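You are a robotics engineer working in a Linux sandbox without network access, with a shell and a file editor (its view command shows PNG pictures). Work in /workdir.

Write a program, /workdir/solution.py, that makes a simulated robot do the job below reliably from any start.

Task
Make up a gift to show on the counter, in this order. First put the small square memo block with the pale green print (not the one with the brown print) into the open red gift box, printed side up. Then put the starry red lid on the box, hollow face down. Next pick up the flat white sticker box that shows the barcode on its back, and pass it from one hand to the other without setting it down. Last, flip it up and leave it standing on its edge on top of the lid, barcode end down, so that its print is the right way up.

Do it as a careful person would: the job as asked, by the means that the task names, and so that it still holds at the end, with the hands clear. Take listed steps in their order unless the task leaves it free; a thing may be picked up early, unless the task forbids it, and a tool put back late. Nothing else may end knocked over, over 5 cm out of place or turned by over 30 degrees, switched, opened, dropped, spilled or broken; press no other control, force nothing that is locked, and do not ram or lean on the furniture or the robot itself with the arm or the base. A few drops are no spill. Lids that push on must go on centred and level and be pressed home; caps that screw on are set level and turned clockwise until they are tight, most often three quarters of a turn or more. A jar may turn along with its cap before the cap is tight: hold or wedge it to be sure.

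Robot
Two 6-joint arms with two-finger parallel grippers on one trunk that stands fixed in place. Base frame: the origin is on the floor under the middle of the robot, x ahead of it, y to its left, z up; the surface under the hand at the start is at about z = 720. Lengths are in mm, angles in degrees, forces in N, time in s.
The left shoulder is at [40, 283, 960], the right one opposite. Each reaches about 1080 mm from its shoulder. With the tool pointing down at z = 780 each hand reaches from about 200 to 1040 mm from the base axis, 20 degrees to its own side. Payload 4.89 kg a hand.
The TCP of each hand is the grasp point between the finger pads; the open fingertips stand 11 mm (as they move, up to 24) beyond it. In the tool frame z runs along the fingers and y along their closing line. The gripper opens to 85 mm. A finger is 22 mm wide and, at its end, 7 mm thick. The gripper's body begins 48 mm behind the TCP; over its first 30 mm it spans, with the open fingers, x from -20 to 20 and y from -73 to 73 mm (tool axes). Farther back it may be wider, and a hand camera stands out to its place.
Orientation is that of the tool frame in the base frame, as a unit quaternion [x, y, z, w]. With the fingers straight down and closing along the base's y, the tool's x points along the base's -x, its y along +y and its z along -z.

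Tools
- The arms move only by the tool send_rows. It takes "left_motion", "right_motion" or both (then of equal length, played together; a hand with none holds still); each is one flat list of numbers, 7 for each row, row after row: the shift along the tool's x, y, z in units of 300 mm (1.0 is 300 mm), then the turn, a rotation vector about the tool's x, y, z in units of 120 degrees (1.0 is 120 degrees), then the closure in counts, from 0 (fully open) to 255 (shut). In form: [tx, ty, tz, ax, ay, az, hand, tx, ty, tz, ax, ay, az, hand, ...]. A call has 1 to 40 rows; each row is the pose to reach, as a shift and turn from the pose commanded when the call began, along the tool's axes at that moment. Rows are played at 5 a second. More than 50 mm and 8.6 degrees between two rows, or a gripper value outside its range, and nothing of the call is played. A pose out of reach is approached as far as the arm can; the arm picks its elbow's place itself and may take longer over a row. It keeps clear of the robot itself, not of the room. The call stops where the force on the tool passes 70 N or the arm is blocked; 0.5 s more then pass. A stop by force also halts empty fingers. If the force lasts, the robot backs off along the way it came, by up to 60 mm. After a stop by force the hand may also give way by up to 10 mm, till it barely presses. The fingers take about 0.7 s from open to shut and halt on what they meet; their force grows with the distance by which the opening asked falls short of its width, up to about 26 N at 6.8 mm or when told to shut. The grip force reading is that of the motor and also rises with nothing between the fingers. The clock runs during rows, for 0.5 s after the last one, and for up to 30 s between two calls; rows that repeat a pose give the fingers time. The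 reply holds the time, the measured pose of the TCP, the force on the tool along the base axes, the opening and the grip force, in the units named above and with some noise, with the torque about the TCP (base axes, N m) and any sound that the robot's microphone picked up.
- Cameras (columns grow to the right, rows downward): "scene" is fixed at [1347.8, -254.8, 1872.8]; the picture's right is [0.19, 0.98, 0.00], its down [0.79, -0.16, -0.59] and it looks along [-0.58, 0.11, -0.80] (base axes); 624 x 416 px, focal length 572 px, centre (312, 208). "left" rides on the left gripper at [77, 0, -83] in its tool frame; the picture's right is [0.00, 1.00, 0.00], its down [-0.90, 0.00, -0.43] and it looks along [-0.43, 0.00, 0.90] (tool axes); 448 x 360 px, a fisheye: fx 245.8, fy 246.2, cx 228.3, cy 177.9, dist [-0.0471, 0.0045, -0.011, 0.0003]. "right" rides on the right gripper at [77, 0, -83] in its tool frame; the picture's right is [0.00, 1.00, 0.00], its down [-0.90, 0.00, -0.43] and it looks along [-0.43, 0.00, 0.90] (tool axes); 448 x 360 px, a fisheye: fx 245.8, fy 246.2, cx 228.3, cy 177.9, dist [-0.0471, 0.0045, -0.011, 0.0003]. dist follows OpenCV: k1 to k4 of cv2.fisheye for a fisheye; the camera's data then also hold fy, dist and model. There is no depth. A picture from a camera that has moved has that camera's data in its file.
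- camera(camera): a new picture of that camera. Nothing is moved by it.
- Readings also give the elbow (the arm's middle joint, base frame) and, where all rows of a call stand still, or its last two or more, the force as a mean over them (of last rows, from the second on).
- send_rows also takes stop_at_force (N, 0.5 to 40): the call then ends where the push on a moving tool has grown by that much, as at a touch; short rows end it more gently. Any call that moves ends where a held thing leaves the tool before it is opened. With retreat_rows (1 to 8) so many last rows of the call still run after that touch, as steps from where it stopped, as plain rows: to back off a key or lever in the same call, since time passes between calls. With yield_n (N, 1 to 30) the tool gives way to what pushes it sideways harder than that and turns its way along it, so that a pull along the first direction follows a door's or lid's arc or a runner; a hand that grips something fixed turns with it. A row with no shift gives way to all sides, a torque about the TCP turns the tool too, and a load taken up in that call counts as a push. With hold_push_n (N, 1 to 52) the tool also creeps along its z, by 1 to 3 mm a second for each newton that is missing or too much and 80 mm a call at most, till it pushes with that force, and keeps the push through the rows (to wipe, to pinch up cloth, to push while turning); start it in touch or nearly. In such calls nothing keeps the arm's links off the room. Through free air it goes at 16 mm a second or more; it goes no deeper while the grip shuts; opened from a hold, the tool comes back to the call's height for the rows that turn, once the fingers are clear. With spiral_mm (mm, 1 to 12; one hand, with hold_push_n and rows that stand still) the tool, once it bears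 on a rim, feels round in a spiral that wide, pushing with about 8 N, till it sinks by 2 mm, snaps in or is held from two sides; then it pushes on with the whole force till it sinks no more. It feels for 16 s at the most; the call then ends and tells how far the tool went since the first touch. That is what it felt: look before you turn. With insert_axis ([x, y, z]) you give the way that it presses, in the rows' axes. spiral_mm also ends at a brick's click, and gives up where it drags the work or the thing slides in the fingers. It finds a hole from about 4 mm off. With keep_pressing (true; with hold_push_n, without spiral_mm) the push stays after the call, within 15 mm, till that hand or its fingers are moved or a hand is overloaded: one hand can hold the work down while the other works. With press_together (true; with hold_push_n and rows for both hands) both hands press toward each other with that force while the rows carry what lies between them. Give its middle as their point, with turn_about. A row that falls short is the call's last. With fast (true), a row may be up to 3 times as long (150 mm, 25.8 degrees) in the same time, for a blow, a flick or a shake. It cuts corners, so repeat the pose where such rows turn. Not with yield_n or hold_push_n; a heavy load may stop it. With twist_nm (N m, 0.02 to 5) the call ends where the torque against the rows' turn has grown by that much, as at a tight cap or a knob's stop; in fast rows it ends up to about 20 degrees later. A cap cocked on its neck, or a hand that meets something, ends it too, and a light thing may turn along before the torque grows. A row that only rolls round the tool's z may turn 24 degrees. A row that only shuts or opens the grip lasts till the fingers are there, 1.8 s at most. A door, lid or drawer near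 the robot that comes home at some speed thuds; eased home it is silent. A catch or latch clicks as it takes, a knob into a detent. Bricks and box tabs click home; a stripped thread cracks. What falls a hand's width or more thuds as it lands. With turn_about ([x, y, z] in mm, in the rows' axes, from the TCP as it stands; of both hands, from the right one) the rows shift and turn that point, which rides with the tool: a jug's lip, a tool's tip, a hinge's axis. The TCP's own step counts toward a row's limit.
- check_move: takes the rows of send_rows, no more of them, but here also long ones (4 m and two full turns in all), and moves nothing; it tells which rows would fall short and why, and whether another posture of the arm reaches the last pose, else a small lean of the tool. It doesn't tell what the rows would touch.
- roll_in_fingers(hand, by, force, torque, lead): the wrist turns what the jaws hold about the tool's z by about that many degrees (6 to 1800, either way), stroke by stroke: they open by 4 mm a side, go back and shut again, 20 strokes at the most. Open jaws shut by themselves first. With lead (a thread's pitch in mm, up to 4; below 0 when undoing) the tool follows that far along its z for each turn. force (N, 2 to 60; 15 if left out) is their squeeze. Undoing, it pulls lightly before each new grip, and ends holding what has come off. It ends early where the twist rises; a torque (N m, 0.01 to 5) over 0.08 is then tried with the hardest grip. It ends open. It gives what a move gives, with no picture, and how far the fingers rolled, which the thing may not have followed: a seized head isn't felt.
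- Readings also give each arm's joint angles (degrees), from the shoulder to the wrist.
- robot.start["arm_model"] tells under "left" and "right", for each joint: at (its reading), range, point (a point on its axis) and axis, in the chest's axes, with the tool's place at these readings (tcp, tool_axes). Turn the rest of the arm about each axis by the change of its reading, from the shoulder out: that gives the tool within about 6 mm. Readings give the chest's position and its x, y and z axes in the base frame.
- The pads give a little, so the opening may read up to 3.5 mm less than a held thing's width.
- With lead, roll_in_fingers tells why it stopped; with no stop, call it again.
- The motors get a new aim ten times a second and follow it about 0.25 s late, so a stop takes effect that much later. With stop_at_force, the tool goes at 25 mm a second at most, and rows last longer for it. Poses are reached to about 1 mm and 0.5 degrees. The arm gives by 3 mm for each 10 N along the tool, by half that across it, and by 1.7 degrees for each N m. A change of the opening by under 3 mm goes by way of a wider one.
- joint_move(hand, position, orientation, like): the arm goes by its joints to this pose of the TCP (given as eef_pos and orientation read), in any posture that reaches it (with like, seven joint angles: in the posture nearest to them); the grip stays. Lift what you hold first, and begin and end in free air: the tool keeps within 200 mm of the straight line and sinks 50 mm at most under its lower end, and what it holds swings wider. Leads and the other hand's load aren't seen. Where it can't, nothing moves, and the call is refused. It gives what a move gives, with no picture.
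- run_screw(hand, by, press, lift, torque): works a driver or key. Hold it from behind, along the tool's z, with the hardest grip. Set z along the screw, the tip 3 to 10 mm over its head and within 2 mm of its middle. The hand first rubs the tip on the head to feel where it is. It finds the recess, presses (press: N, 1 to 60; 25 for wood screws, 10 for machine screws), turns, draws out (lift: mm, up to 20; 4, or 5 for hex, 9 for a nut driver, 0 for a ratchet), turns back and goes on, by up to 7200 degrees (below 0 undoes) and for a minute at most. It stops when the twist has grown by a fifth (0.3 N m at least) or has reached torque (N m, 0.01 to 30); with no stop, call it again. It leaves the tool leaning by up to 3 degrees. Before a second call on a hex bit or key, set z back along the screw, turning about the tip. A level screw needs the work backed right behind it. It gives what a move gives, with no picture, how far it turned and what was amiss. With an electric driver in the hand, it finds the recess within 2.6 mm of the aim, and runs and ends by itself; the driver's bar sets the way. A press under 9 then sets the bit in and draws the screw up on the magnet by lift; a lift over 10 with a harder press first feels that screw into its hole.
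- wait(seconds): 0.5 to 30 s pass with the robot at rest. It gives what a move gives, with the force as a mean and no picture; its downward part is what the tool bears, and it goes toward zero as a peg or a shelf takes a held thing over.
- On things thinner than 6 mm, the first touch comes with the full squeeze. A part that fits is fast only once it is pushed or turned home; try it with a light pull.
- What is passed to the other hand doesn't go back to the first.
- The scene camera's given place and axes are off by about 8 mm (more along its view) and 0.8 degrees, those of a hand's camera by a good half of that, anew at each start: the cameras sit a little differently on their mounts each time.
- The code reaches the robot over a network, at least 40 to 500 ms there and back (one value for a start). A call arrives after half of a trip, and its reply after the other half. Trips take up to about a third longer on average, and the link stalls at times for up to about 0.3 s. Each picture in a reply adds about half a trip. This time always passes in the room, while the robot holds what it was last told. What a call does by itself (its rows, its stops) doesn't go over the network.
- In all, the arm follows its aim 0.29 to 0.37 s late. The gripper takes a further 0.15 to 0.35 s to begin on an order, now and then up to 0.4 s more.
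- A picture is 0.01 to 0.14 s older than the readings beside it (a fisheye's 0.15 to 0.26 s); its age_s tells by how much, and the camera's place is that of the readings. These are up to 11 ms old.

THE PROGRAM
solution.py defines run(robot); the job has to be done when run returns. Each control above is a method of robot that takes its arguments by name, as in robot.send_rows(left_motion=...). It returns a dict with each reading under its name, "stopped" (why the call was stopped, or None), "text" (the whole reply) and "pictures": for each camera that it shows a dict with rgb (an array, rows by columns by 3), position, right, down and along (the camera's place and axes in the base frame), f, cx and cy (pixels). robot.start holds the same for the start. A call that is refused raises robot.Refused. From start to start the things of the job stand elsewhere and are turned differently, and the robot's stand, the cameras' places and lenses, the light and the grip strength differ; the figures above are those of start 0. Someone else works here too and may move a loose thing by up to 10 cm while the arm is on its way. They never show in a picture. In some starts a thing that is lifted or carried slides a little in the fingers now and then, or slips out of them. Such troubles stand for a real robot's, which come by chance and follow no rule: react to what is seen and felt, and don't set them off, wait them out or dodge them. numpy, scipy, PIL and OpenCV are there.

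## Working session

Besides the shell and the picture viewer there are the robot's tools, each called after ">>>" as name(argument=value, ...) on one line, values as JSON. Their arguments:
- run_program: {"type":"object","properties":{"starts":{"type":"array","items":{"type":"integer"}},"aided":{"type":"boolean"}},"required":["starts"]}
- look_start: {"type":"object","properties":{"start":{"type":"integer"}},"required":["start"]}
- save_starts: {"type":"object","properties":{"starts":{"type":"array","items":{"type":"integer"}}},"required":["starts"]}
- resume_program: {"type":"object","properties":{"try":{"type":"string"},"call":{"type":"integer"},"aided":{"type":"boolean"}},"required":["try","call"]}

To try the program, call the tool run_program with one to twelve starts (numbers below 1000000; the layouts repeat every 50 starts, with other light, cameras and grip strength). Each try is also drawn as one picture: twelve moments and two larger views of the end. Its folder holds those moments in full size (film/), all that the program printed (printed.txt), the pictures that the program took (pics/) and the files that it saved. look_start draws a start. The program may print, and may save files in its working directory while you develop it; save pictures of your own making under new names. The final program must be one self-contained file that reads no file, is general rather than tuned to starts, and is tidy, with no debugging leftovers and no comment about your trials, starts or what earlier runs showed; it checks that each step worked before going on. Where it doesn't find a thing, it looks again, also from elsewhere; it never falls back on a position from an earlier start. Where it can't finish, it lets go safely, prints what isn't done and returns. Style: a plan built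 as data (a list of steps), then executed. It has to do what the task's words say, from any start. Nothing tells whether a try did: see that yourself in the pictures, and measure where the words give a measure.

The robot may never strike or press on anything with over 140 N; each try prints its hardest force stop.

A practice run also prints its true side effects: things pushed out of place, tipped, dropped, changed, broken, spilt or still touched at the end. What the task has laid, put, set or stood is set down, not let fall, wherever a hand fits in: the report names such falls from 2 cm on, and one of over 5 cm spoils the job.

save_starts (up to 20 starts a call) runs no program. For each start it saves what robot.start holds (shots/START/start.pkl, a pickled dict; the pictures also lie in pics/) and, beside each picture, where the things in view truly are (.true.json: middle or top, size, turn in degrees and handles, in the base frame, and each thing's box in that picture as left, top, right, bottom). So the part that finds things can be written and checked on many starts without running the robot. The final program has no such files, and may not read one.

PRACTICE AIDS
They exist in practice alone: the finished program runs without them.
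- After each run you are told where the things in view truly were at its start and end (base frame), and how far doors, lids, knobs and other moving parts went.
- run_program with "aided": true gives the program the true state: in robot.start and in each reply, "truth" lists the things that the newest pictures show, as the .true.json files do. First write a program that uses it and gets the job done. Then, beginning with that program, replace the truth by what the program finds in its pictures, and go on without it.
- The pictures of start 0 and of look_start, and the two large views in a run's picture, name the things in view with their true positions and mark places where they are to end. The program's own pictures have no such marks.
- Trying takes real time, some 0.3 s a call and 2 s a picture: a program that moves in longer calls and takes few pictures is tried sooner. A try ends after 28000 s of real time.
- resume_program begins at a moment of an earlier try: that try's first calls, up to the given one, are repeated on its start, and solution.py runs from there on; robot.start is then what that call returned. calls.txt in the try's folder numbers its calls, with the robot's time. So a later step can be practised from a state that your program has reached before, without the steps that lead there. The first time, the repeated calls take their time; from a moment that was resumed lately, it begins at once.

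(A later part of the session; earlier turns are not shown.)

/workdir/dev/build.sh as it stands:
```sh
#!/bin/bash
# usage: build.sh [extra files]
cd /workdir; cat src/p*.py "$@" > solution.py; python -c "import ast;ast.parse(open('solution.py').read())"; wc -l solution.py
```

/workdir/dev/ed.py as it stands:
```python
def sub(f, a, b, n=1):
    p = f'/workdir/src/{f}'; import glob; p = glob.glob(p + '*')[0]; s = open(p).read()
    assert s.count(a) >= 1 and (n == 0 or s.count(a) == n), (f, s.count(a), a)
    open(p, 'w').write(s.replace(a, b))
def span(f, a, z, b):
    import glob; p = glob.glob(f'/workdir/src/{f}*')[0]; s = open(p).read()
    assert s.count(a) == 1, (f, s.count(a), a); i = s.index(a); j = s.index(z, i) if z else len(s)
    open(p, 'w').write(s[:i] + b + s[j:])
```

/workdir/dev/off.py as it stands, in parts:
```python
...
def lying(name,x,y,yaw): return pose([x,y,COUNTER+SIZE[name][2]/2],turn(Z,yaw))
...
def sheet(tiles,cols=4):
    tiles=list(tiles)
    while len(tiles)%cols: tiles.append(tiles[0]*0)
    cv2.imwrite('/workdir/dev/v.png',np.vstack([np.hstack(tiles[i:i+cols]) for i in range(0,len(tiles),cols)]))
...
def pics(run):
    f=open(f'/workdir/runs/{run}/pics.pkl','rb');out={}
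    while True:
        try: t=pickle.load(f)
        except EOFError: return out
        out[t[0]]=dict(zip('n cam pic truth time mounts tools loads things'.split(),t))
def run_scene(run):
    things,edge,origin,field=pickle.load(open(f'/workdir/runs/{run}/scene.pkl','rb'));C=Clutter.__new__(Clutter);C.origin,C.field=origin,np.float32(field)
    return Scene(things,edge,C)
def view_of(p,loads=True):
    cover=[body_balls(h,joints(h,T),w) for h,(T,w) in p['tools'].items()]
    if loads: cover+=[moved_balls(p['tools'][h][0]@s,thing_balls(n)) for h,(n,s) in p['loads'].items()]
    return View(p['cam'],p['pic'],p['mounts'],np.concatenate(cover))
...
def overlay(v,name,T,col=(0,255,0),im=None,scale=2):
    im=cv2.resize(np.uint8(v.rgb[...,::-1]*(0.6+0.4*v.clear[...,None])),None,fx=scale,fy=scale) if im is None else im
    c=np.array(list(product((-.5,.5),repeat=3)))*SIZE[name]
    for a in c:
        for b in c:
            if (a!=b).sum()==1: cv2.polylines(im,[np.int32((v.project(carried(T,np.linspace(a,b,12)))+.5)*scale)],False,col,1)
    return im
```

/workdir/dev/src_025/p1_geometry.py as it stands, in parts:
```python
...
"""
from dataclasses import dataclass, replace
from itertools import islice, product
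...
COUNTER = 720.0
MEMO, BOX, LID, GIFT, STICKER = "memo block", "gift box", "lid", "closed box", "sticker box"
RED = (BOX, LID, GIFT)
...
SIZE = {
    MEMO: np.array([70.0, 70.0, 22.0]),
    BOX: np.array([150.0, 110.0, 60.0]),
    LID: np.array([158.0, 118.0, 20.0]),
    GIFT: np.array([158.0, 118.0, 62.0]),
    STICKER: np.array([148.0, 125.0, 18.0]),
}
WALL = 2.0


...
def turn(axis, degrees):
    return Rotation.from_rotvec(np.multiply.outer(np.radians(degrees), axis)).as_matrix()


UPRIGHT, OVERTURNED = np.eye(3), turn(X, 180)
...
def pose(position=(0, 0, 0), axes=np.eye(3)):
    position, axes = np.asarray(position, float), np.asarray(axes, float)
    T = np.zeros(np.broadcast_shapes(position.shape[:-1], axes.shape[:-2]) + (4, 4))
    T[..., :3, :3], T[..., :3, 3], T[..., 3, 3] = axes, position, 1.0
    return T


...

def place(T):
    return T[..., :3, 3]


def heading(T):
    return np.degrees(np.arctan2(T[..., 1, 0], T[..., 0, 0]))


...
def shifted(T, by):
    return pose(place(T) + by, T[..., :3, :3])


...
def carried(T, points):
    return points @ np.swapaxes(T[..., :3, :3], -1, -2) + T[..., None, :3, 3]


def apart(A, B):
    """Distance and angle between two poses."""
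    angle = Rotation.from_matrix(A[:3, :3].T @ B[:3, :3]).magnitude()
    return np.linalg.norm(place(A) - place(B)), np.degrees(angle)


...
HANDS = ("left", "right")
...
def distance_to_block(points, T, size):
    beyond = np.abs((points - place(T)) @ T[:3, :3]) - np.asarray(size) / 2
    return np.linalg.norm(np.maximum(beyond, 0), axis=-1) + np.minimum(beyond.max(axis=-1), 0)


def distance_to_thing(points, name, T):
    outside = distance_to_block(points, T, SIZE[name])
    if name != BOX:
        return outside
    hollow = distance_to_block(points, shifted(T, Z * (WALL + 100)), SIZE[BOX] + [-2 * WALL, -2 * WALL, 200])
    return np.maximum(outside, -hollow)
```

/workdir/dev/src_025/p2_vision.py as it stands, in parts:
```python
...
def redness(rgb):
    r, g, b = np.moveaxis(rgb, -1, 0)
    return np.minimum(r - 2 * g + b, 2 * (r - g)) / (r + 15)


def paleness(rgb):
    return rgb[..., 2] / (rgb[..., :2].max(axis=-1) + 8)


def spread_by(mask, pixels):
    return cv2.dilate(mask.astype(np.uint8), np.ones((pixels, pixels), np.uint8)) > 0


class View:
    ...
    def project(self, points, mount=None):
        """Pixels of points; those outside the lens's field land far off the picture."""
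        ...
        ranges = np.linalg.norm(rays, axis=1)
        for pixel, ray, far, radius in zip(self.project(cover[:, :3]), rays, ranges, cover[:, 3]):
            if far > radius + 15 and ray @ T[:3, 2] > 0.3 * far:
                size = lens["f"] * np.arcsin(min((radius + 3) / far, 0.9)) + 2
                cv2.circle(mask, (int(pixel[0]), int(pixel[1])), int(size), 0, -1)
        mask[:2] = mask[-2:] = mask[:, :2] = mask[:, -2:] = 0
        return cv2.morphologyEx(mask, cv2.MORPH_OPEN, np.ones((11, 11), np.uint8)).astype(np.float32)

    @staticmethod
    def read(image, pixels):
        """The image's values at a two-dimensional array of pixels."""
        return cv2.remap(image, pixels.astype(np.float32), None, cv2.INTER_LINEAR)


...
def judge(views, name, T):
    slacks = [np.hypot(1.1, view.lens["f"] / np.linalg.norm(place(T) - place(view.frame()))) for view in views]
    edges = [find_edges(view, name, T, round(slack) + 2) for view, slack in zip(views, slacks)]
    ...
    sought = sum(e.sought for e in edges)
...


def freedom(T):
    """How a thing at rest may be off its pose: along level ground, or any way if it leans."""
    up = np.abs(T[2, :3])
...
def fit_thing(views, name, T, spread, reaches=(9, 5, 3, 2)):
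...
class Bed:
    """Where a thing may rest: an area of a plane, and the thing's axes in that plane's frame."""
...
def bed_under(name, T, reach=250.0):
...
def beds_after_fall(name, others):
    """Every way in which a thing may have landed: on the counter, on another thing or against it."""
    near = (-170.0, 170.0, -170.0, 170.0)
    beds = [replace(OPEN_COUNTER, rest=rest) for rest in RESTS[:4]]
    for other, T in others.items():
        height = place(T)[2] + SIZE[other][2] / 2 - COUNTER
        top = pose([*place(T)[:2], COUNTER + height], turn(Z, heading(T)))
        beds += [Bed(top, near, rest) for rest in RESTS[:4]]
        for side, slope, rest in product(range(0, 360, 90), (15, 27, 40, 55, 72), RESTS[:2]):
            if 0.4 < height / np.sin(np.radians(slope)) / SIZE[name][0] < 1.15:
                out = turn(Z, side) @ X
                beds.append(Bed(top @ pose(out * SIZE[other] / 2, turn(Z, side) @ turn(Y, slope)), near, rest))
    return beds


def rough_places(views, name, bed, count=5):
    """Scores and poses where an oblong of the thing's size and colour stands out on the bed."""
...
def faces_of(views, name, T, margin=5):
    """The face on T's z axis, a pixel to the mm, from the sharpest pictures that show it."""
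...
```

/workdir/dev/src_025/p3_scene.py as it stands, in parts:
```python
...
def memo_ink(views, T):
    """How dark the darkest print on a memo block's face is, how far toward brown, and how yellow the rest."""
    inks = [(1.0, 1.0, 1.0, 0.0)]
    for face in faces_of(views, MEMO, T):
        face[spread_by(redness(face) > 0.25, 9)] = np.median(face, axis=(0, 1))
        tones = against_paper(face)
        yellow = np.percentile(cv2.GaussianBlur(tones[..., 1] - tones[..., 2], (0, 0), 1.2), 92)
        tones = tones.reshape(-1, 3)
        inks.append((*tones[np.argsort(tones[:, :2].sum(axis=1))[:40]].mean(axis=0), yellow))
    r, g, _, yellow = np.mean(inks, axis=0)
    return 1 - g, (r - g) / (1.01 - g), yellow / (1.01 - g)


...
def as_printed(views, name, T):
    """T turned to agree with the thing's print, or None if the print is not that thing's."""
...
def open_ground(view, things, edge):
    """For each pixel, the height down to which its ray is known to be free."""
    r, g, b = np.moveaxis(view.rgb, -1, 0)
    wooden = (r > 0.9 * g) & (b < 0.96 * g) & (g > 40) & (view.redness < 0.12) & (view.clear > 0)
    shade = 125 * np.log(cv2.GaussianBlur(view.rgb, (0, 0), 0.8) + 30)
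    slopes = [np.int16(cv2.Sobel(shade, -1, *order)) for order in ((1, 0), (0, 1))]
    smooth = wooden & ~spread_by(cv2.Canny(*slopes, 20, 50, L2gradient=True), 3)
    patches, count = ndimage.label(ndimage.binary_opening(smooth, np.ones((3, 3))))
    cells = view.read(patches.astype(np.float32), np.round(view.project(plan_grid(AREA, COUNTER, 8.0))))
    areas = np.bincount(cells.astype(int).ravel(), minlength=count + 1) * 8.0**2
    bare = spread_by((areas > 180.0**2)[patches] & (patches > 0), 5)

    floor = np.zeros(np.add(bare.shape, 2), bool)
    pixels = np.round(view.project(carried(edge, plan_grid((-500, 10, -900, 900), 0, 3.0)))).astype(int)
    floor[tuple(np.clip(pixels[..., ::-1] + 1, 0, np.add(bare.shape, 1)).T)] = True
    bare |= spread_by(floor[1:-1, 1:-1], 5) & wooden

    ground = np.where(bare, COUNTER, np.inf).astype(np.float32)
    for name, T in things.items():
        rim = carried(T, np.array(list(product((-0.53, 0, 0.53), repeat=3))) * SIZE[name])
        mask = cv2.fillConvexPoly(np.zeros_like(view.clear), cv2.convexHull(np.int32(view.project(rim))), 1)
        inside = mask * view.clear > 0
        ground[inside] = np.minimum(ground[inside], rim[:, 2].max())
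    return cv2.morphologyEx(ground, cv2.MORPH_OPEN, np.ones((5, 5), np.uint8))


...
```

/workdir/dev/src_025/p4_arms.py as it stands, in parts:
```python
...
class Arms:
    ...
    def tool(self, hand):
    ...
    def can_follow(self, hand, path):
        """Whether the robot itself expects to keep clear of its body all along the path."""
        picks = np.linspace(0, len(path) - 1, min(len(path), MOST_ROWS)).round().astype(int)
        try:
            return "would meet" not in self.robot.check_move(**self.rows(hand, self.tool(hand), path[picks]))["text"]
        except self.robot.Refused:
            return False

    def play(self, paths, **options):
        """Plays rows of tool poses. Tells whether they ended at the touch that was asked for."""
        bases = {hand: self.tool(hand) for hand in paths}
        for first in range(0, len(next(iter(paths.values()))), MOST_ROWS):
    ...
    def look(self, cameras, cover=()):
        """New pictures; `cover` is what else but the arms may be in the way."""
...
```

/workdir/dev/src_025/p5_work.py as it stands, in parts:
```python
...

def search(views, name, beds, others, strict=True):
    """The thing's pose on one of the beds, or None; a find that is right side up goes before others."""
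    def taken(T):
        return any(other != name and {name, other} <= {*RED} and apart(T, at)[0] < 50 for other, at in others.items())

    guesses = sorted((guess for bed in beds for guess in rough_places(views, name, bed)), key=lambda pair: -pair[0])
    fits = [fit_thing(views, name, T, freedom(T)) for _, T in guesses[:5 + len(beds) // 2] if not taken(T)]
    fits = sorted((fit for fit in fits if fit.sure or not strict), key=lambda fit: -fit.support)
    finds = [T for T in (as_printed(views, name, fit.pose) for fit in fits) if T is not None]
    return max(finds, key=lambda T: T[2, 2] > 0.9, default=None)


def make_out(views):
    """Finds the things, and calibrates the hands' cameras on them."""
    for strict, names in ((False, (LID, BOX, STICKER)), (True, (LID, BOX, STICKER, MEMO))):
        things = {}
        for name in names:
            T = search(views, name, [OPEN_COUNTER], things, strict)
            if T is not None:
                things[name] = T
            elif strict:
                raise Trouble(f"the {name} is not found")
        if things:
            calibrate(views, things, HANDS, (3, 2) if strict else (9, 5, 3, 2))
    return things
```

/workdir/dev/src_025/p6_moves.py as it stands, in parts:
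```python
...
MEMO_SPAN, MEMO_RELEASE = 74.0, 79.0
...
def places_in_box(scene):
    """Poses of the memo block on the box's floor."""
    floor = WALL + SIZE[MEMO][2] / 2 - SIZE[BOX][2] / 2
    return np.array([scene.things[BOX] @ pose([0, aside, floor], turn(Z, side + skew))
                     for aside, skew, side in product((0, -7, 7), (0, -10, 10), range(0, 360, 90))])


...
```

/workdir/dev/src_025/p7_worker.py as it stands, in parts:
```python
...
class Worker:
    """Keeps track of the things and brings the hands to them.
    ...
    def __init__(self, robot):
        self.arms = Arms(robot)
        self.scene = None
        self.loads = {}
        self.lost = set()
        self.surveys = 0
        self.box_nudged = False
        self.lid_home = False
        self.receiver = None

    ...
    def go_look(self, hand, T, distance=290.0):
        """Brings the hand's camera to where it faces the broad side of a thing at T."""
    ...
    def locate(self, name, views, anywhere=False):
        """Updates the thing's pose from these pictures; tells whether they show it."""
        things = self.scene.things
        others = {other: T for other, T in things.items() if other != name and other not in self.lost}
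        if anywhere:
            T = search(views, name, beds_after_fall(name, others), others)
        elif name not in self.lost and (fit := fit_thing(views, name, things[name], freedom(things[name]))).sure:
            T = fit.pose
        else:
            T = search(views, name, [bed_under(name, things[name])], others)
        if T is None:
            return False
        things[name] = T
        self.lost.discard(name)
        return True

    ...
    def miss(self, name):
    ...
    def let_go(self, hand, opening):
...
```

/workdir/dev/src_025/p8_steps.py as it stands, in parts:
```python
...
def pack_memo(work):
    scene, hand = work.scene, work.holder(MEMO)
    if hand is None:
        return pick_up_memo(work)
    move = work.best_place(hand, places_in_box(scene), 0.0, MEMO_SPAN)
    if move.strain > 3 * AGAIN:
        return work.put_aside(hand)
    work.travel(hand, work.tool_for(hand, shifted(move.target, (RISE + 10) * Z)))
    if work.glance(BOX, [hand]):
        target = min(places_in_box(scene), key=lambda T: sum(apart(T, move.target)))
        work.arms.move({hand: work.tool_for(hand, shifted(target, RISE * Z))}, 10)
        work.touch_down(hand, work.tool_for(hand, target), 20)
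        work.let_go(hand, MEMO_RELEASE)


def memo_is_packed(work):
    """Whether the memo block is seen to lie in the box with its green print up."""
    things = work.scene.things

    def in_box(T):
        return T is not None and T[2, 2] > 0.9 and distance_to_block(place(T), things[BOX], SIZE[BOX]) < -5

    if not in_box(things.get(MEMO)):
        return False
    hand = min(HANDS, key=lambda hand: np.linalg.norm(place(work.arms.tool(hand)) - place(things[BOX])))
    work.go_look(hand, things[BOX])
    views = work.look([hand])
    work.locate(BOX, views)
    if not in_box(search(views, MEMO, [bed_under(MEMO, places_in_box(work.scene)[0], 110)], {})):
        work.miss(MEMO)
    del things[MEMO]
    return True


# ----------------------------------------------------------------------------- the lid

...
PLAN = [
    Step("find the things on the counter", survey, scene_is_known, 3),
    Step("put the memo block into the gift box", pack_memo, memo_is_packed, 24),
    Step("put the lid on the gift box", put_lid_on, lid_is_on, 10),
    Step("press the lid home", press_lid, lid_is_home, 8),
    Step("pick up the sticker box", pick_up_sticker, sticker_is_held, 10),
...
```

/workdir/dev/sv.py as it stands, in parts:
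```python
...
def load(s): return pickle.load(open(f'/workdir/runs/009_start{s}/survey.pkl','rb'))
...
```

```bash
cd /workdir; cat /tmp/lg.py; for r in 103 109; do echo == $r; python /tmp/lg.py 025_start$r 0 2000 . | cut -c1-230 | uniq | head -48; done
```

```text
import sys,re
run,a,b=sys.argv[1],int(sys.argv[2]),int(sys.argv[3]);last=''
for l in open(f'/workdir/runs/{run}/log.txt'):
    p=l.split()
    if len(p)<4 or not p[1].startswith('#') or not a<=int(p[1][1:])<=b or p[3] in('route','travel','find_lost','recover'): continue
    t=' '.join(p[3:])
    if p[3]=='truth':
        t='; '.join(x for x in ' '.join(p[5:]).split('; ') if '-86.0 0' not in x or 'memo' not in x)
        if len(sys.argv)>4: t='; '.join(x for x in t.split('; ') if re.search(sys.argv[4],x))
        if t==last or not t: continue
        last=t;t='T '+t
    print(p[1],re.sub(r'(?<=\d)\.0\b','',t).replace(', ',' ')[:200])
== 103
#0 ===== find the things on the counter
#4 T memo block [1000 190 731] 40 0; ift box lid [908 -92 730] 21 0; ed gift box [769 86 750] 160 0; sticker box [691 280 729] -90 90
#34 scene camera set() 0.96930087 [fit(s=0.98,f=36,n=96),fit(s=0.99,f=35,n=106),fit(s=1.00,f=40,n=88),fit(s=1.00,f=22,n=44)]
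#34 ===== put the memo block into the gift box {lid:[[908.8 -91.9 730] h21.2 z[0 0 1]],gift box:[[769.3 86.6 750] h159.9 z[0 0 1]],sticker box:[[690.7 280.2 729] h0.1 z[0 0 1]],memo block:[[1000.3 190 731
#34 easiest take the memo block -> Move(3.92,slide,memo block,{'left': ('[[-1.2 1.2 36] h135 z[0.35 -0.35 -0.87]]' 40)},[[920.3 190 731] h40.1 z[0 0 1]])
#39 locate memo block [left] -> True [[1000.6 190.1 731] h39.9 z[0 0 1]]
#39 glance memo block [left] -> True
#42 touch_down left [[998.9 190.3 767] h174.9 z[0.5 -0.04 -0.87]] 8 -> None
#44 confirm memo block [left] -> None
#49 T memo block [923 189 731] 40 0; ift box lid [908 -92 730] 21 0; ed gift box [769 86 750] 160 0; sticker box [691 280 729] -90 90
#50 locate memo block [left] -> True [[923.4 189.4 731] h39.9 z[0 0 1]]
#50 glance memo block [left] -> True
#50 slide Move(3.92,slide,memo block,{'left': ('[[-1.2 1.2 36] h135 z[0.35 -0.35 -0.87]]' 40)},[[920.3 190 731] h40.1 z[0 0 1]]) -> None
#50 easiest take the memo block -> Move(0.37,put,memo block,{'left': ('[[0 0 9.3] h180 z[0 0 -1]]' 74)},[[769.3 86.6 733] h59.9 z[0 0 1]])
#55 locate memo block [left] -> True [[923.3 189.8 731] h40 z[0 0 1]]
#55 glance memo block [left] -> True
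#57 feel_way {left:[[923.3 189.8 740.3] h-140 z[0 0 -1]]} -> None
#59 grasp left memo block [[923.3 189.8 731] h40 z[0 0 1]] -> None
#60 STOP stopped in row 8 (left hand): the held thing left the tool; the commanded pose is now the measured one
#68 T memo block [921 192 731] 41 0; ift box lid [908 -92 730] 21 0; ed gift box [769 86 750] 160 0; sticker box [691 280 729] -90 90
#78 locate memo block [left,right,scene] -> True [[921.3 192.2 731] h40.9 z[0 0 1]]
#78 easiest take the memo block -> Move(0.37,put,memo block,{'left': ('[[0 0 9.3] h-0 z[0 0 -1]]' 74)},[[769.3 86.6 733] h59.9 z[0 0 1]])
#83 locate memo block [left] -> True [[920.6 191.6 731] h41 z[0 0 1]]
#83 glance memo block [left] -> True
#85 feel_way {left:[[920.6 191.6 740.3] h41 z[0 0 -1]]} -> None
#87 grasp left memo block [[920.6 191.6 731] h41 z[0 0 1]] -> None
#88 !! INJECT [memoflip,70]
#91 SOUND : thud
#99 T memo block [944 170 755] -8 90; ift box lid [908 -92 730] 21 0; ed gift box [769 86 750] 160 0; sticker box [691 280 729] -90 90
#109 locate memo block [left,right,scene] -> False [[927.3 197.1 731] h41.6 z[0 0 1]]
#143 locate memo block [left,right,scene,left,right,left] -> True [[1131.9 -21.3 715.8] h88.6 z[-0.03 0.03 1]]
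#143 !! easiest [Move(140.37,put,memo block,{'left': ('[[0 0 9.3] h-90 z[0 0 -1]]' 74)},[[769.3 86.6 733] h169.9 z[0 0 1]]),Move(140.37,put,memo block,{'left': ('[[0 0 9.3] h-0 z[0 0 -1]]' 74)},[[769.3 86.
#143 ===== take the hands away {lid:[[908.8 -91.9 730] h21.2 z[0 0 1]],gift box:[[769.3 86.6 750] h159.9 z[0 0 1]],sticker box:[[690.7 280.2 729] h0.1 z[0 0 1]],memo block:[[1131.9 -21.3 715.8] h88.6 z[-0.
== 109
#0 ===== find the things on the counter
#4 T memo block [808 -151 731] 40 0; ift box lid [662 -450 730] 172 0; ed gift box [631 47 750] -168 0; sticker box [641 230 729] -90 90
#34 scene camera set() 0.8935566 [fit(s=1.00,f=38,n=96),fit(s=0.90,f=35,n=106),fit(s=0.94,f=38,n=88),fit(s=1.00,f=22,n=44)]
#34 ===== put the memo block into the gift box {lid:[[662.1 -449.5 730] h172.6 z[0 0 1]],gift box:[[630.2 48.1 750] h12.5 z[0 0 1]],sticker box:[[639.7 231 729] h0 z[0 0 1]],memo block:[[807.5 -150.4 731]
#34 easiest take the memo block -> Move(0.37,put,memo block,{'right': ('[[0 0 9.3] h-0 z[0 0 -1]]' 74)},[[630.2 48.1 733] h-67.5 z[0 0 1]])
#39 locate memo block [right] -> True [[807.9 -151.6 731] h40.1 z[0 0 1]]
#39 glance memo block [right] -> True
#41 feel_way {right:[[807.9 -151.6 740.3] h40.1 z[0 0 -1]]} -> None
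#43 grasp right memo block [[807.9 -151.6 731] h40.1 z[0 0 1]] -> None
#44 !! INJECT [memorim,60,0,-10]
#56 T memo block [620 55 735] -86 180; ift box lid [662 -450 730] 172 0; ed gift box [631 47 750] -168 0; sticker box [641 230 729] -90 90
#66 locate memo block [left,right,scene] -> True [[619.5 55.8 731] h-86 z[-0 -0 -1]]
#66 locate memo block [left,right,scene] -> True [[618.2 55.6 731] h-85.9 z[-0 -0 -1]]
#66 easiest take the memo block -> Move(22.99,slide,memo block,{'left': ('[[-3.4 3.4 -35.6] h135 z[-0.18 0.18 0.97]]' 40)},[[630.2 48.1 731] h-85.9 z[-0 -0 -1]])
#71 locate memo block [left] -> True [[603.2 256 731] h-90.1 z[-0 -0 -1]]
#71 glance memo block [left] -> False
#71 slide Move(22.99,slide,memo block,{'left': ('[[-3.4 3.4 -35.6] h135 z[-0.18 0.18 0.97]]' 40)},[[630.2 48.1 731] h-85.9 z[-0 -0 -1]]) -> None
#71 easiest take the memo block -> Move(22.64,slide,memo block,{'left': ('[[0 -0 -33.5] h0 z[0 0 1]]' 40)},[[603.2 336 731] h-90.1 z[-0 -0 -1]])
#76 locate memo block [left] -> True [[601.7 256.1 731] h-89.8 z[-0 -0 -1]]
#76 glance memo block [left] -> True
#79 touch_down left [[601.7 256.1 764.5] h-89.8 z[-0 -0 -1]] 8 -> None
#81 confirm memo block [left] -> None
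#86 T memo block [620 55 735] -86 180; ift box lid [662 -450 730] 172 0; ed gift box [631 47 750] -168 0; sticker box [642 311 729] -91 90
#87 locate memo block [left] -> True [[678.7 284 731] h-90.2 z[-0 -0 -1]]
#87 locate sticker box [left,scene] -> True [[641.3 311.8 729] h-0.4 z[0 0 1]]
#87 glance memo block [left] -> False
#87 slide Move(22.64,slide,memo block,{'left': ('[[0 -0 -33.5] h0 z[0 0 1]]' 40)},[[603.2 336 731] h-90.1 z[-0 -0 -1]]) -> None
#87 easiest take the memo block -> Move(22.71,slide,memo block,{'right': ('[[-4.8 -0 -35.6] h-180 z[-0.26 0 0.97]]' 40)},[[678.7 204 731] h-90.2 z[-0 -0 -1]])
#94 locate memo block [right] -> True [[680 284.7 731] h-90.3 z[-0 -0 -1]]
#94 glance memo block [right] -> True
#97 touch_down right [[680 289.5 766.6] h89.7 z[0 0.26 -0.97]] 8 -> None
#99 T memo block [620 55 735] -86 180; ift box lid [662 -450 730] 172 0; ed gift box [631 47 750] -168 0; sticker box [642 311 729] -91 90; sticker set [1095 445 723] -90 0
#99 confirm memo block [right] -> None
#104 T memo block [620 55 735] -86 180; ift box lid [662 -450 730] 172 0; ed gift box [631 47 750] -168 0; sticker box [642 229 729] -91 90
#105 locate memo block [right] -> True [[679.6 202.2 731] h-90.7 z[-0 -0 -1]]
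#105 locate sticker box [right,scene] -> True [[641.4 228.8 729] h-0.8 z[0 0 1]]
#105 locate memo block [right,scene] -> False [[679.6 202.2 731] h-90.7 z[-0 -0 -1]]
#105 glance memo block [right] -> True
#105 slide Move(22.71,slide,memo block,{'right': ('[[-4.8 -0 -35.6] h-180 z[-0.26 0 0.97]]' 40)},[[678.7 204 731] h-90.2 z[-0 -0 -1]]) -> None
#105 easiest take the memo block -> Move(22.71,slide,memo block,{'left': ('[[2.4 -4.2 -35.6] h120 z[0.13 -0.22 0.97]]' 40)},[[748.8 162.2 731] h-90.7 z[-0 -0 -1]])
#112 locate memo block [left] -> True [[603.1 257.8 731] h-90.9 z[-0 -0 -1]]
#112 glance memo block [left] -> False
#112 slide Move(22.71,slide,memo block,{'left': ('[[2.4 -4.2 -35.6] h120 z[0.13 -0.22 0.97]]' 40)},[[748.8 162.2 731] h-90.7 z[-0 -0 -1]]) -> None
#112 easiest take the memo block -> Move(22.64,slide,memo block,{'left': ('[[0 -0 -33.5] h0 z[0 0 1]]' 40)},[[603.1 337.8 731] h-90.9 z[-0 -0 -1]])
#117 locate memo block [left] -> True [[602.3 202.8 731] h-90.8 z[-0 -0 -1]]
#117 glance memo block [left] -> False
#117 slide Move(22.64,slide,memo block,{'left': ('[[0 -0 -33.5] h0 z[0 0 1]]' 40)},[[603.1 337.8 731] h-90.9 z[-0 -0 -1]]) -> None
#117 easiest take the memo block -> Move(22.81,slide,memo block,{'left': ('[[0 -0 -33.5] h180 z[0 0 1]]' 40)},[[602.3 332.8 731] h-90.8 z[-0 -0 -1]])
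```

```bash
cd /workdir; python - <<'E'
import glob,re
for d in sorted(glob.glob('runs/0[12]*_start*')):
    if int(d[5:8])<15: continue
    try: L=open(d+'/log.txt').read().splitlines()
    except: continue
    ev=[];t0=None
    for l in L:
        p=l.split()
        if len(p)<4: continue
        try: t=float(p[0].lstrip('t=').rstrip('s'))
        except: continue
        if p[3]=='grasp' :
            if t0: ev.append('ok')
            t0=t;ev.append(p[5][:3])
        if 'INJECT' in l and t0: ev.append('inj');t0=None
        if 'left the tool' in l and p[3]=='STOP' and t0: ev.append(f'SLIP{t-t0:.0f}(r{p[7]})');t0=None
        if p[3]=='let_go' and t0: ev.append(f'{t-t0:.0f}');t0=None
    if any('SLIP' in e for e in ev): print(d,' '.join(ev))
E
head -3 runs/025_start106/log.txt | cut -c1-200; ls -d runs/0[12]*_start* | awk -F'[/_]' '$2>=15' | wc -l
```

```text
runs/015_start1 mem SLIP201(r5) sti ok sti
runs/015_start10 mem SLIP389(r5) sti ok sti
runs/015_start4 mem SLIP187(r5) sti ok sti
runs/015_start5 mem SLIP163(r5) sti ok sti
runs/015_start7 mem SLIP193(r4) sti ok sti
runs/015_start8 mem SLIP282(r5) sti ok sti
runs/015_start9 mem SLIP336(r5) sti ok sti
runs/016_start13 mem SLIP324(r5) sti ok sti
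runs/016_start18 mem SLIP167(r5) sti ok sti
runs/016_start19 mem SLIP218(r5) sti ok sti
runs/019_start11 mem SLIP280(r5)
runs/019_start13 mem SLIP326(r5) sti ok sti
runs/019_start19 mem SLIP225(r5) sti ok sti
runs/019_start22 mem SLIP205(r5) sti ok sti
runs/019_start24 mem SLIP0(r8)
runs/021_start11 mem SLIP2(r10) mem ok mem SLIP2(r14) mem SLIP0(r8) mem SLIP269(r5) sti ok sti
runs/021_start22 mem SLIP178(r5) sti ok sti
runs/021_start23 mem SLIP188(r5) sti ok sti
runs/021_start24 mem SLIP157(r5) sti ok sti
runs/021_start25 mem SLIP155(r5) sti ok sti
runs/021_start26 mem SLIP182(r5) sti ok sti
runs/021_start28 mem SLIP234(r5) sti ok sti
runs/022_start50 mem SLIP181(r5) sti ok sti
runs/022_start51 mem SLIP179(r5) sti ok sti
runs/022_start52 mem SLIP2(r8) mem SLIP2(r9) mem ok sti ok sti
runs/022_start53 mem ok mem SLIP251(r5) sti ok sti
runs/022_start54 mem SLIP0(r8) mem ok mem SLIP188(r5) sti ok sti
runs/022_start55 mem SLIP152(r5) sti ok sti
runs/022_start56 mem SLIP165(r5) sti ok sti
runs/022_start58 mem SLIP182(r5) sti ok sti
runs/022_start59 mem SLIP169(r5) sti ok sti
runs/023_start61 mem SLIP214(r5) sti ok sti
runs/023_start64 mem SLIP237(r5) sti ok sti
runs/023_start66 mem SLIP177(r5) sti ok sti
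runs/023_start67 mem SLIP157(r5) sti ok sti
runs/023_start70 mem SLIP281(r5) sti ok sti
runs/023_start71 mem SLIP312(r5) sti ok sti SLIP10(r16) sti SLIP2(r18) sti
runs/023_start72 mem SLIP241(r5) sti ok sti
runs/024_start106 mem SLIP2(r16) mem SLIP2(r8) mem inj sti inj
runs/024_start108 mem SLIP2(r12) mem ok mem inj
runs/024_start109 mem SLIP0(r8) mem inj sti ok sti inj
runs/024_start110 mem ok mem inj mem SLIP396(r5) sti ok sti
runs/025_start103 mem SLIP0(r8) mem inj
runs/025_start105 mem SLIP2(r10) mem SLIP2(r8) mem inj sti inj sti ok sti
runs/025_start106 mem SLIP0(r8) mem SLIP0(r8) mem SLIP2(r12) mem SLIP2(r29) sti inj
runs/025_start110 mem inj mem SLIP2(r11) mem SLIP0(r8) mem SLIP402(r5) sti ok sti
   0.0 #0 r0 ===== find the things on the counter 
   5.6 #4 r12    truth left memo block [789.0, 192.0, 731.0] -28.0 0; ift box lid [651.0, -222.0, 730.0] -105.0 0; ed gift box [637.0, 111.0, 750.0] 94.0 0; sticker box [591.0, 280.0, 729.0] -90.0 90
   5.6 #5 r14    truth right memo block [789.0, 192.0, 731.0] -28.0 0; ift box lid [651.0, -222.0, 730.0] -105.0 0; ed gift box [637.0, 111.0, 750.0] 94.0 0; sticker box [591.0, 280.0, 729.0] -90.0 90
78
```

```bash
cd /workdir; python /tmp/lg.py 025_start106 34 215 memo | grep -E 'STOP|T memo|grasp|SOUND|=====' | cut -c1-200; python /tmp/lg.py 025_start104 34 140 memo | cut -c1-200 | tail -32
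```

```text
#34 T memo block [789 192 731] -28 0
#34 ===== put the memo block into the gift box {lid:[[650.8 -221.5 730] h74.6 z[0 0 1]],gift box:[[636.4 111.7 750] h94.5 z[0 0 1]],sticker box:[[589.8 280.5 729] h-0.1 z[0 0 1]],memo block:[[788.7 19
#43 grasp left memo block [[789.4 192.6 731] h61.7 z[0 0 1]] -> None
#44 STOP stopped in row 8 (left hand): the held thing left the tool; the commanded pose is now the measured one
#52 T memo block [793 193 731] -30 0
#71 grasp left memo block [[793.3 192.3 731] h59.8 z[0 0 1]] -> None
#72 STOP stopped in row 8 (left hand): the held thing left the tool; the commanded pose is now the measured one
#80 T memo block [794 193 731] -31 0
#99 grasp left memo block [[794.6 192.6 731] h59.6 z[0 0 1]] -> None
#102 STOP stopped in row 12 (left hand): the held thing left the tool; the commanded pose is now the measured one
#102 SOUND : thud
#110 T memo block [748 170 731] -17 0
#129 grasp left memo block [[749.2 170 731] h162.5 z[0 0 1]] -> None
#132 STOP stopped in row 29 (left hand): the held thing left the tool; the commanded pose is now the measured one
#140 T memo block [644 108 735] -158 0
#154 ===== put the lid on the gift box {lid:[[650.8 -221.5 730] h74.6 z[0 0 1]],gift box:[[636.6 111 750] h94.6 z[0 0 1]],sticker box:[[589.8 280.5 729] h-0.1 z[0 0 1]]}
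#39 glance memo block [right] -> True
#41 feel_way {right:[[767.2 105.7 740.3] h-70 z[0 0 -1]]} -> None
#43 !! grasp right memo block [[767.2 105.7 731] h20 z[0 0 1]] -> the right hand missed the memo block
#45 easiest take the memo block -> Move(0.37,put,memo block,{'left': ('[[0 0 9.3] h180 z[0 0 -1]]' 74)},[[709.1 -131.4 733] h15.3 z[0 0 1]])
#51 T memo block [760 47 731] -70 0
#52 locate memo block [left] -> True [[759.9 48.2 731] h20.2 z[0 0 1]]
#52 glance memo block [left] -> False
#52 easiest take the memo block -> Move(0.37,put,memo block,{'left': ('[[0 0 9.3] h180 z[0 0 -1]]' 74)},[[709.1 -131.4 733] h15.3 z[0 0 1]])
#57 locate memo block [left] -> True [[759.8 48.3 731] h20.3 z[0 0 1]]
#57 glance memo block [left] -> True
#59 feel_way {left:[[759.8 48.3 740.3] h-159.7 z[0 0 -1]]} -> None
#61 grasp left memo block [[759.8 48.3 731] h20.3 z[0 0 1]] -> None
#62 !! INJECT [memorim,0,50,-10]
#74 T memo block [719 -127 735] -67 180
#84 locate memo block [left,right,scene] -> True [[719.2 -127.1 731] h23.6 z[0 -0 -1]]
#84 locate memo block [left,right,scene] -> True [[719.8 -126.6 731] h23.2 z[0 -0 -1]]
#84 easiest take the memo block -> Move(19.70,shift,memo block,{'left': ('[[-1.7 -0 -11.3] h0 z[0.21 0 0.98]]' 74)},[[636.3 0.9 755] h-11.7 z[0.98 -0.2 0]])
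#89 locate memo block [left] -> True [[718.2 -128.5 731] h23 z[0 -0 -1]]
#89 glance memo block [left] -> True
#92 !! feel_way {left:[[716.7 -129.1 742.3] h23 z[0.19 0.08 -0.98]]} -> a hand met something on its way
#94 easiest take the memo block -> Move(20.10,shift,memo block,{'right': ('[[-3.3 0 -12.4] h180 z[0.41 -0 0.91]]' 74)},[[663.5 -238.1 755] h32.8 z[0.84 0.54 0]])
#100 T memo block [719 -128 735] -67 180
#101 locate memo block [right] -> False [[718.2 -128.5 731] h23 z[0 -0 -1]]
#101 locate memo block [right,scene] -> False [[718.2 -128.5 731] h23 z[0 -0 -1]]
#101 locate memo block [right,scene] -> False [[718.2 -128.5 731] h23 z[0 -0 -1]]
#101 !! glance memo block [right] -> the memo block is not where it was
#119 locate memo block [left,right,scene] -> True [[719.2 -127.6 731] h23.7 z[0 -0 -1]]
#119 easiest take the memo block -> Move(21.35,shift,memo block,{'left': ('[[-3.3 0 -12.4] h180 z[0.41 -0 0.91]]' 74)},[[644.8 95.7 755] h-73.7 z[0.28 -0.96 0]])
#125 locate memo block [left] -> False [[719.2 -127.6 731] h23.7 z[0 -0 -1]]
#125 locate memo block [left,scene] -> False [[719.2 -127.6 731] h23.7 z[0 -0 -1]]
#125 locate memo block [left,scene] -> False [[719.2 -127.6 731] h23.7 z[0 -0 -1]]
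#125 !! glance memo block [left] -> the memo block is not where it was
```

```bash
cd /workdir; cat dev/rows.py | head -20; python dev/rows.py runs/025_start106 42 44 | cut -c1-330;  python dev/rows.py runs/025_start106 98 102 | cut -c1-330; python dev/rows.py runs/025_start106 128 132 | cut -c1-330
```

```text
import sys,re,numpy as np
np.set_printoptions(suppress=True,linewidth=200,precision=1)
for l in open(sys.argv[1]+'/rows.txt'):
    n=int(l.split()[0][1:])
    if int(sys.argv[2])<=n<=int(sys.argv[3]):
        v=[np.array(eval(x)) for x in re.findall(r'\[[-\d., e]*\]',l)]
        w=re.findall(r' w([\d.-]+)',l);d=v[0]-v[4]
        print(l.split()[0],l.split()[1],re.findall(r"motion': (\d+)",l)[:1],'L',v[0],v[1],'R',v[4],v[5],'sep',np.linalg.norm(d).round(1),'dz',d[2].round(1),w,l.split(']')[-1].strip()[:70])
#42 84.8 ['1'] L [789.1 191.4 739.8] [-0.2 -0.1 -0.1] R [ 420.1 -470.7 1080.5] [ 0.3 -0.3  0. ] sep 831.0 dz -340.7 ['70.0', '85.2'] 
#43 86.1 ['2'] L [789.1 191.4 739.8] [-0.1 -0.8  0.1] R [ 420.1 -470.7 1080.5] [0.  0.4 0. ] sep 831.0 dz -340.7 ['70.0', '85.2'] 
#44 89.0 ['8'] L [789.5 192.3 814.5] [-0.7  0.2 -0.7] R [ 420.1 -470.7 1080.5] [ 0.4 -0.1  0.2] sep 804.2 dz -266.0 ['58.0', '85.2'] stopped in row 8 (left hand): the held thing left the tool; the comman
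#98 201.7 ['1'] L [794.2 193.3 740.8] [-0.3 -0.8  1.2] R [ 423.8 -470.6 1078. ] [-0.5 -0.8  0.2] sep 831.7 dz -337.2 ['70.3', '85.2'] 
#99 202.9 ['2'] L [794.2 193.3 740.8] [ 0.5  0.5 -0.2] R [ 423.8 -470.6 1078.1] [ 0.8 -0.1  0.7] sep 831.7 dz -337.3 ['70.3', '85.2'] 
#100 205.4 ['8'] L [794.6 192.8 816.4] [ 0.1 -0.2 -0.4] R [ 423.8 -470.6 1078. ] [-0.1 -0.6 -0.6] sep 803.8 dz -261.6 ['70.3', '85.2'] 
#102 209.3 ['13'] L [668.4 130.5 842.1] [-0.3 -0.1  1. ] R [ 423.3 -470.9 1078.1] [ 0.2 -0.1 -0.1] sep 691.0 dz -236.0 ['58.7', '85.2'] stopped in row 12 (left hand): the held thing left the tool; the comma
#128 261.1 ['1'] L [748.5 170.  740.9] [0.2 0.9 1. ] R [ 419.2 -470.2 1082.6] [ 0.5 -0.3  0.7] sep 796.9 dz -341.7 ['70.4', '85.2'] 
#129 262.6 ['2'] L [748.5 170.  740.9] [0.1 0.1 0.9] R [ 419.2 -470.2 1082.6] [ 0.3  0.1 -0.1] sep 796.9 dz -341.7 ['70.4', '85.2'] 
#130 265.0 ['8'] L [748.1 170.8 815. ] [ 0.5 -0.2 -0.4] R [ 419.3 -470.2 1082.6] [ 0.2 -0.2  0.4] sep 768.5 dz -267.6 ['70.4', '85.2'] 
#132 272.5 ['29'] L [640.4 114.2 831.3] [-0.2  0.   0.6] R [ 419.2 -470.1 1082.7] [-1.   0.5  0.3] sep 673.5 dz -251.4 ['58.7', '85.2'] stopped in row 29 (left hand): the held thing left the tool; the comma
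```

```bash
cd /workdir; export OMP_NUM_THREADS=1 OPENBLAS_NUM_THREADS=1; cat > /tmp/t13.py <<'E'
exec(open('/workdir/dev/off.py').read())
T=[]
P=pics('025_start104');S=run_scene('025_start104');M=pose([719,-127,735],turn(Z,-67)@OVERTURNED)
for n in (88,100,124):
    k=min(k for k in P if k>=n and P[k]['cam']!='scene');T.append(overlay(view_of(P[k]),MEMO,M,scale=1))
P=pics('025_start109');M=pose([620,55,735],turn(Z,-86)@OVERTURNED)
k=min(k for k in P if k>=70 and P[k]['cam']!='scene');T.append(overlay(view_of(P[k]),MEMO,M,scale=1))
P=pics('025_start103');F=pose([1131.9,-21.3,715.8],turn(Z,88.6))
ks=[k for k in P if 98<=k<=143 and P[k]['cam']!='scene'];print(ks)
for k in ks[:2]+ks[6:8]: T.append(overlay(view_of(P[k]),MEMO,F,scale=1))
sheet(T)
E
python /tmp/t13.py
```

```text
[99, 105, 113, 114, 118, 119, 123, 124, 128, 129, 133, 134, 138, 139]
```

View /workdir/dev/v.png

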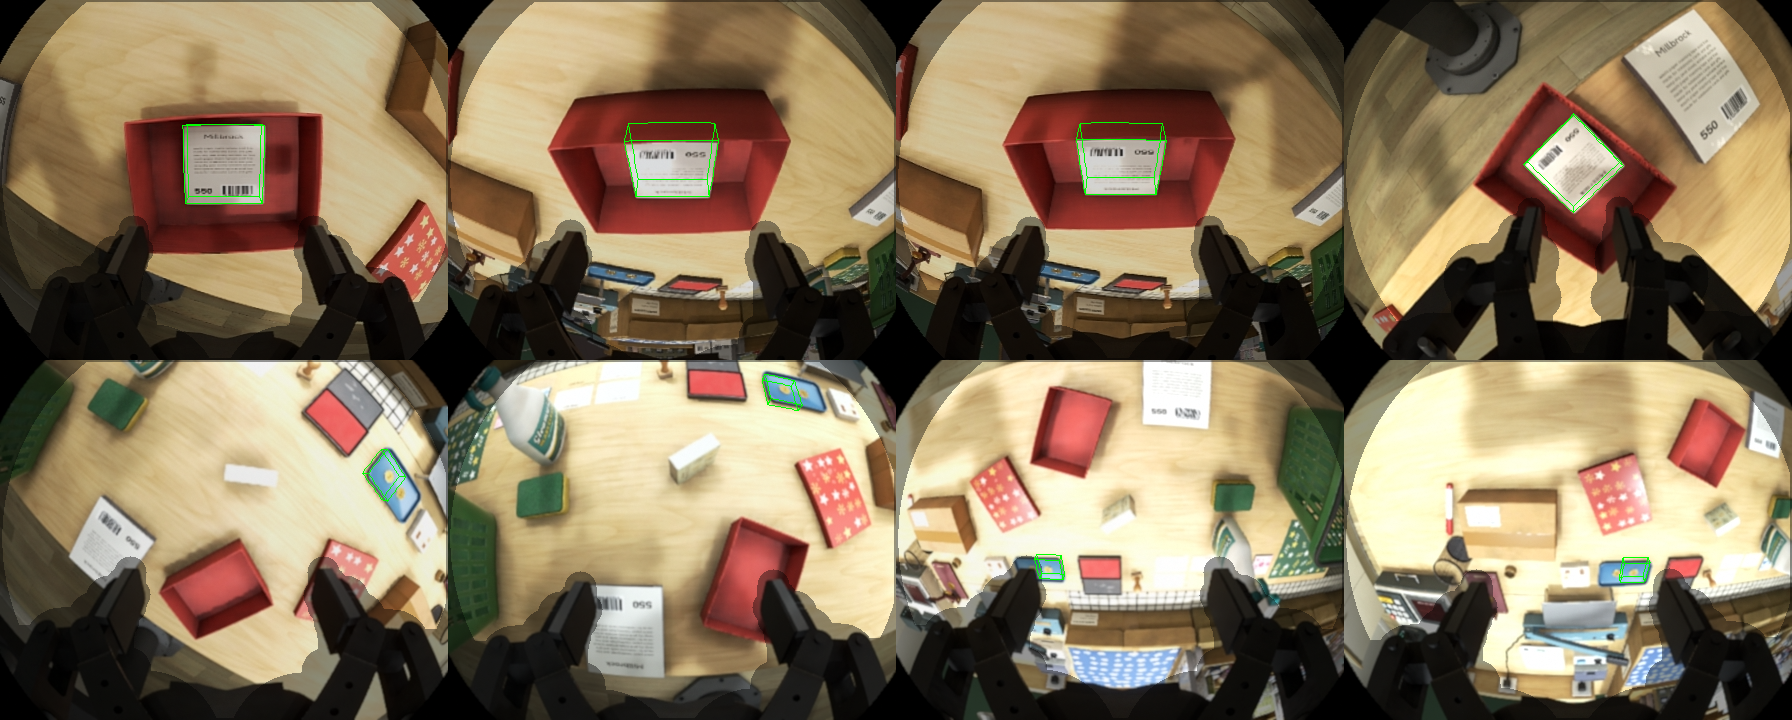

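```bash
cd /workdir; export OMP_NUM_THREADS=1 OPENBLAS_NUM_THREADS=1; python - <<'E'
exec(open('/workdir/dev/ed.py').read())
sub('p1','WALL = 2.0\n','''WALL, FLOOR = 2.0, 4.0
LATTICE = np.array(list(product((-0.5, 0.0, 0.5), repeat=3)))
''')
sub('p1','from dataclasses import','from copy import copy\nfrom dataclasses import')
sub('p1','''def place(T):''','''def in_box(T, box):
    return distance_to_block(place(T), box, SIZE[BOX]) < -5


def place(T):''')
sub('p2','''    @staticmethod
    def read(''','''    def hull(self, points):
        """The pixels that a convex body with these corners covers."""
        return cv2.fillConvexPoly(np.zeros_like(self.clear), cv2.convexHull(np.int32(self.project(points))), 1) > 0

    def past_walls(self, box):
        """The same view without what the open box's near walls hide."""
        corners, view = LATTICE * SIZE[BOX], copy(self)
        walls = self.hull(carried(box, corners)) & ~self.hull(carried(box, corners[corners[:, 2] > 0]))
        view.clear = self.clear * ~spread_by(walls, 3)
        return view

    @staticmethod
    def read(''')
span('p3','        rim = carried(T, np.array(list(product((-0.53','        ground[inside] =','''        rim = carried(T, 1.06 * LATTICE * SIZE[name])
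        inside = view.hull(rim) * view.clear > 0
''')
sub('p3','''    for face in faces_of(views, MEMO, T):
        face[spread_by(redness(face) > 0.25, 9)] = np.median(face, axis=(0, 1))
''','''    for face in faces_of(views, MEMO, T):
        paper = np.median(face, axis=(0, 1))
        if paleness(paper) > 1.3:
            continue
        face[spread_by(redness(face) > 0.25, 9)] = paper
''')
span('p5','def search(','def make_out','''def is_vacant(name, T, others):
    """Whether the thing could be at T without being sunk into the counter or into another thing."""
    core = carried(T, LATTICE * (SIZE[name] - 12))
    return core[:, 2].min() > COUNTER and not any(
        distance_to_thing(core, other, at).min() < 0 or {name, other} <= {*RED} and apart(T, at)[0] < 50
        for other, at in others.items())


def search(views, name, beds, others, strict=True):
    """The thing's pose on one of the beds, or None; a find that is right side up goes before others."""
    guesses = sorted((guess for bed in beds for guess in rough_places(views, name, bed)), key=lambda pair: -pair[0])
    guesses = [T for _, T in guesses if is_vacant(name, T, others)][:5 + len(beds) // 2]
    fits = sorted((fit_thing(views, name, T, freedom(T)) for T in guesses), key=lambda fit: -fit.support)
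    poses = [fit.pose for fit in fits if (fit.sure or not strict) and is_vacant(name, fit.pose, others)]
    finds = [T for T in (as_printed(views, name, T) for T in poses) if T is not None]
    return max(finds, key=lambda T: T[2, 2] > 0.9, default=None)


''')
sub('p2','''                beds.append(Bed(top @ pose(out * SIZE[other] / 2, turn(Z, side) @ turn(Y, slope)), near, rest))
''','''                beds += [Bed(top @ pose(out * SIZE[other] / 2, turn(Z, side) @ turn(Y, way * slope)), near, rest)
                         for way in ((1, -1) if (name, other) == (MEMO, BOX) else (1,))]
''')
sub('p6','floor = WALL + SIZE[MEMO]','floor = FLOOR + SIZE[MEMO]')
sub('p7','''        if anywhere:
            T = search(''','''        if name == MEMO and in_box(things[MEMO], things[BOX]):
            views = [view.past_walls(things[BOX]) for view in views]
        if anywhere:
            T = search(''')
sub('p7','''            return False
        things[name] = T
''','''            return False
        if name == MEMO and in_box(T, things[BOX]):
            T = shifted(T, (COUNTER + FLOOR - carried(T, LATTICE * SIZE[MEMO])[:, 2].min()) * Z)
        things[name] = T
''')
sub('p7','''        self.box_nudged = False
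''','''        self.memo_laid = False
        self.box_nudged = False
''')
sub('p8','''        work.let_go(hand, MEMO_RELEASE)
''','''        work.let_go(hand, MEMO_RELEASE)
        work.memo_laid = True
''')
span('p8','def memo_is_packed','# ----------------------------------------------------------------------------- the lid','''def memo_is_packed(work):
    """Whether the memo block has been set down, and is seen to lie in the box with its green print up."""
    things = work.scene.things
    if not work.memo_laid:
        return False
    hand = min(HANDS, key=lambda hand: np.linalg.norm(place(work.arms.tool(hand)) - place(things[BOX])))
    work.go_look(hand, things[BOX])
    views = work.look([hand])
    work.locate(BOX, views)
    T = search(views, MEMO, [bed_under(MEMO, places_in_box(work.scene)[0], 110)], {})
    if T is None or T[2, 2] < 0.9 or not in_box(T, things[BOX]):
        work.miss(MEMO)
    del things[MEMO]
    return True


''')
E
python - <<'E'
exec(open('/workdir/dev/off.py').read())
D=pickle.load(open('/tmp/memofaces.pkl','rb'));print(type(D),len(D));d=D[0] if isinstance(D,list) else next(iter(D.items()));print([type(x) if not isinstance(x,(str,int,float)) else x for x in d])
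E
```

```text
<class 'list'> 474
['021_start11', 4, 'left', 'green', False, np.float64(2.8268293821120456), <class 'numpy.ndarray'>]
```

```bash
cd /workdir; export OMP_NUM_THREADS=1 OPENBLAS_NUM_THREADS=1; python - <<'E'
exec(open('/workdir/dev/ed.py').read())
sub('p8','''not in_box(T, things[BOX]):
        work.miss(MEMO)''','''not in_box(T, things[BOX]):
        work.memo_laid = False
        work.miss(MEMO)''')
E
cat > /tmp/t13.py <<'E'
exec(open('/workdir/dev/off.py').read())
np.set_printoptions(suppress=True,linewidth=200,precision=1)
D=pickle.load(open('/tmp/memofaces.pkl','rb'));print(np.percentile([paleness(np.median(d[-1],axis=(0,1))) for d in D],[0,1,50,99,100]))
class R: start={}
def loc(run,ks,M,lost=False,anywhere=False):
    P=pics(run);W=Worker(R);W.scene=run_scene(run);W.scene.things[MEMO]=M
    if lost: W.lost.add(MEMO)
    V=[view_of(P[k]) for k in P if ks[0]<=k<=ks[1]];t=time.time()
    ok=W.locate(MEMO,V,anywhere);T=W.scene.things[MEMO];print(run,ks,[v.camera[0] for v in V],ok,place(T),T[:3,2],heading(T).round(1),judge([v.past_walls(W.scene.things[BOX]) for v in V],MEMO,T).support,round(time.time()-t))
M=pose([719,-127,735],turn(Z,-67)@OVERTURNED)
for k in (88,100,124): loc('025_start104',(k,k),M)
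loc('025_start104',(74,84),lying(MEMO,750,-110,0),True)
loc('025_start109',(70,70),pose([620,55,735],turn(Z,-86)@OVERTURNED))
loc('025_start109',(56,66),lying(MEMO,580,40,0),True)
loc('025_start103',(99,109),lying(MEMO,927,197,0),True)
loc('025_start103',(99,143),lying(MEMO,927,197,0),True,True)
loc('025_start103',(99,109),lying(MEMO,927,197,0),True,True)
E
python /tmp/t13.py
```

```text
[0.7 0.8 0.9 1.  1. ]
025_start104 (88, 88) ['l'] True [ 718.4 -128.1  735. ] [-0. -0. -1.] -66.7 1.0 0
025_start104 (100, 100) ['r'] True [ 720.8 -126.2  735. ] [-0. -0. -1.] -66.7 1.0 0
025_start104 (124, 124) ['l'] True [ 719.6 -126.9  735. ] [-0. -0. -1.] -66.5 1.0 0
025_start104 (74, 84) ['l', 'r', 's'] True [ 719.1 -127.1  735. ] [ 0. -0. -1.] 23.7 0.9375 0
025_start109 (70, 70) ['l'] True [621.1  55.5 735. ] [-0. -0. -1.] -85.8 1.0 0
025_start109 (56, 66) ['l', 'r', 's'] True [619.3  55.7 735. ] [ 0. -0. -1.] 4.2 0.9910714285714286 0
025_start103 (99, 109) ['l', 'r', 's'] False [927. 197. 731.] [0. 0. 1.] 0.0 0.08333333333333333 0
025_start103 (99, 143) ['l', 'r', 's', 'l', 'r', 's', 'l', 'r', 's', 'l', 'r', 's', 'l', 'r', 's', 'l', 'r', 's', 'l', 'r', 's', 's'] True [944.5 170.7 755. ] [-0.8 -0.6 -0. ] 124.1 0.8389662027833003 42
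025_start103 (99, 109) ['l', 'r', 's'] False [927. 197. 731.] [0. 0. 1.] 0.0 0.08333333333333333 28
```

```bash
cd /workdir; cat >> dev/inject.py <<'E'
if any(c[0] == 'only' for c in _case): del PLAN[2:-1]
for _s in PLAN:
    if _case: _s.goes = min(_s.goes, 14)
E
python - <<'E'
import json
c=json.load(open('/workdir/dev/cases.json'))
for s,d in zip(range(111,122),[(20,5,0),(0,28,0),(0,42,0),(0,58,0),(0,72,0),(50,0,0),(72,0,0),(88,0,0),(60,45,0),(48,28,20),(0,-24,30)]): c[str(s)]=[['memorim',*d],['only']]
c['103']=[['memoflip',70],['only']]
json.dump(c,open('/workdir/dev/cases.json','w'))
E
dev/build.sh dev/dbg.py dev/inject.py
```

```text
2349 solution.py
```

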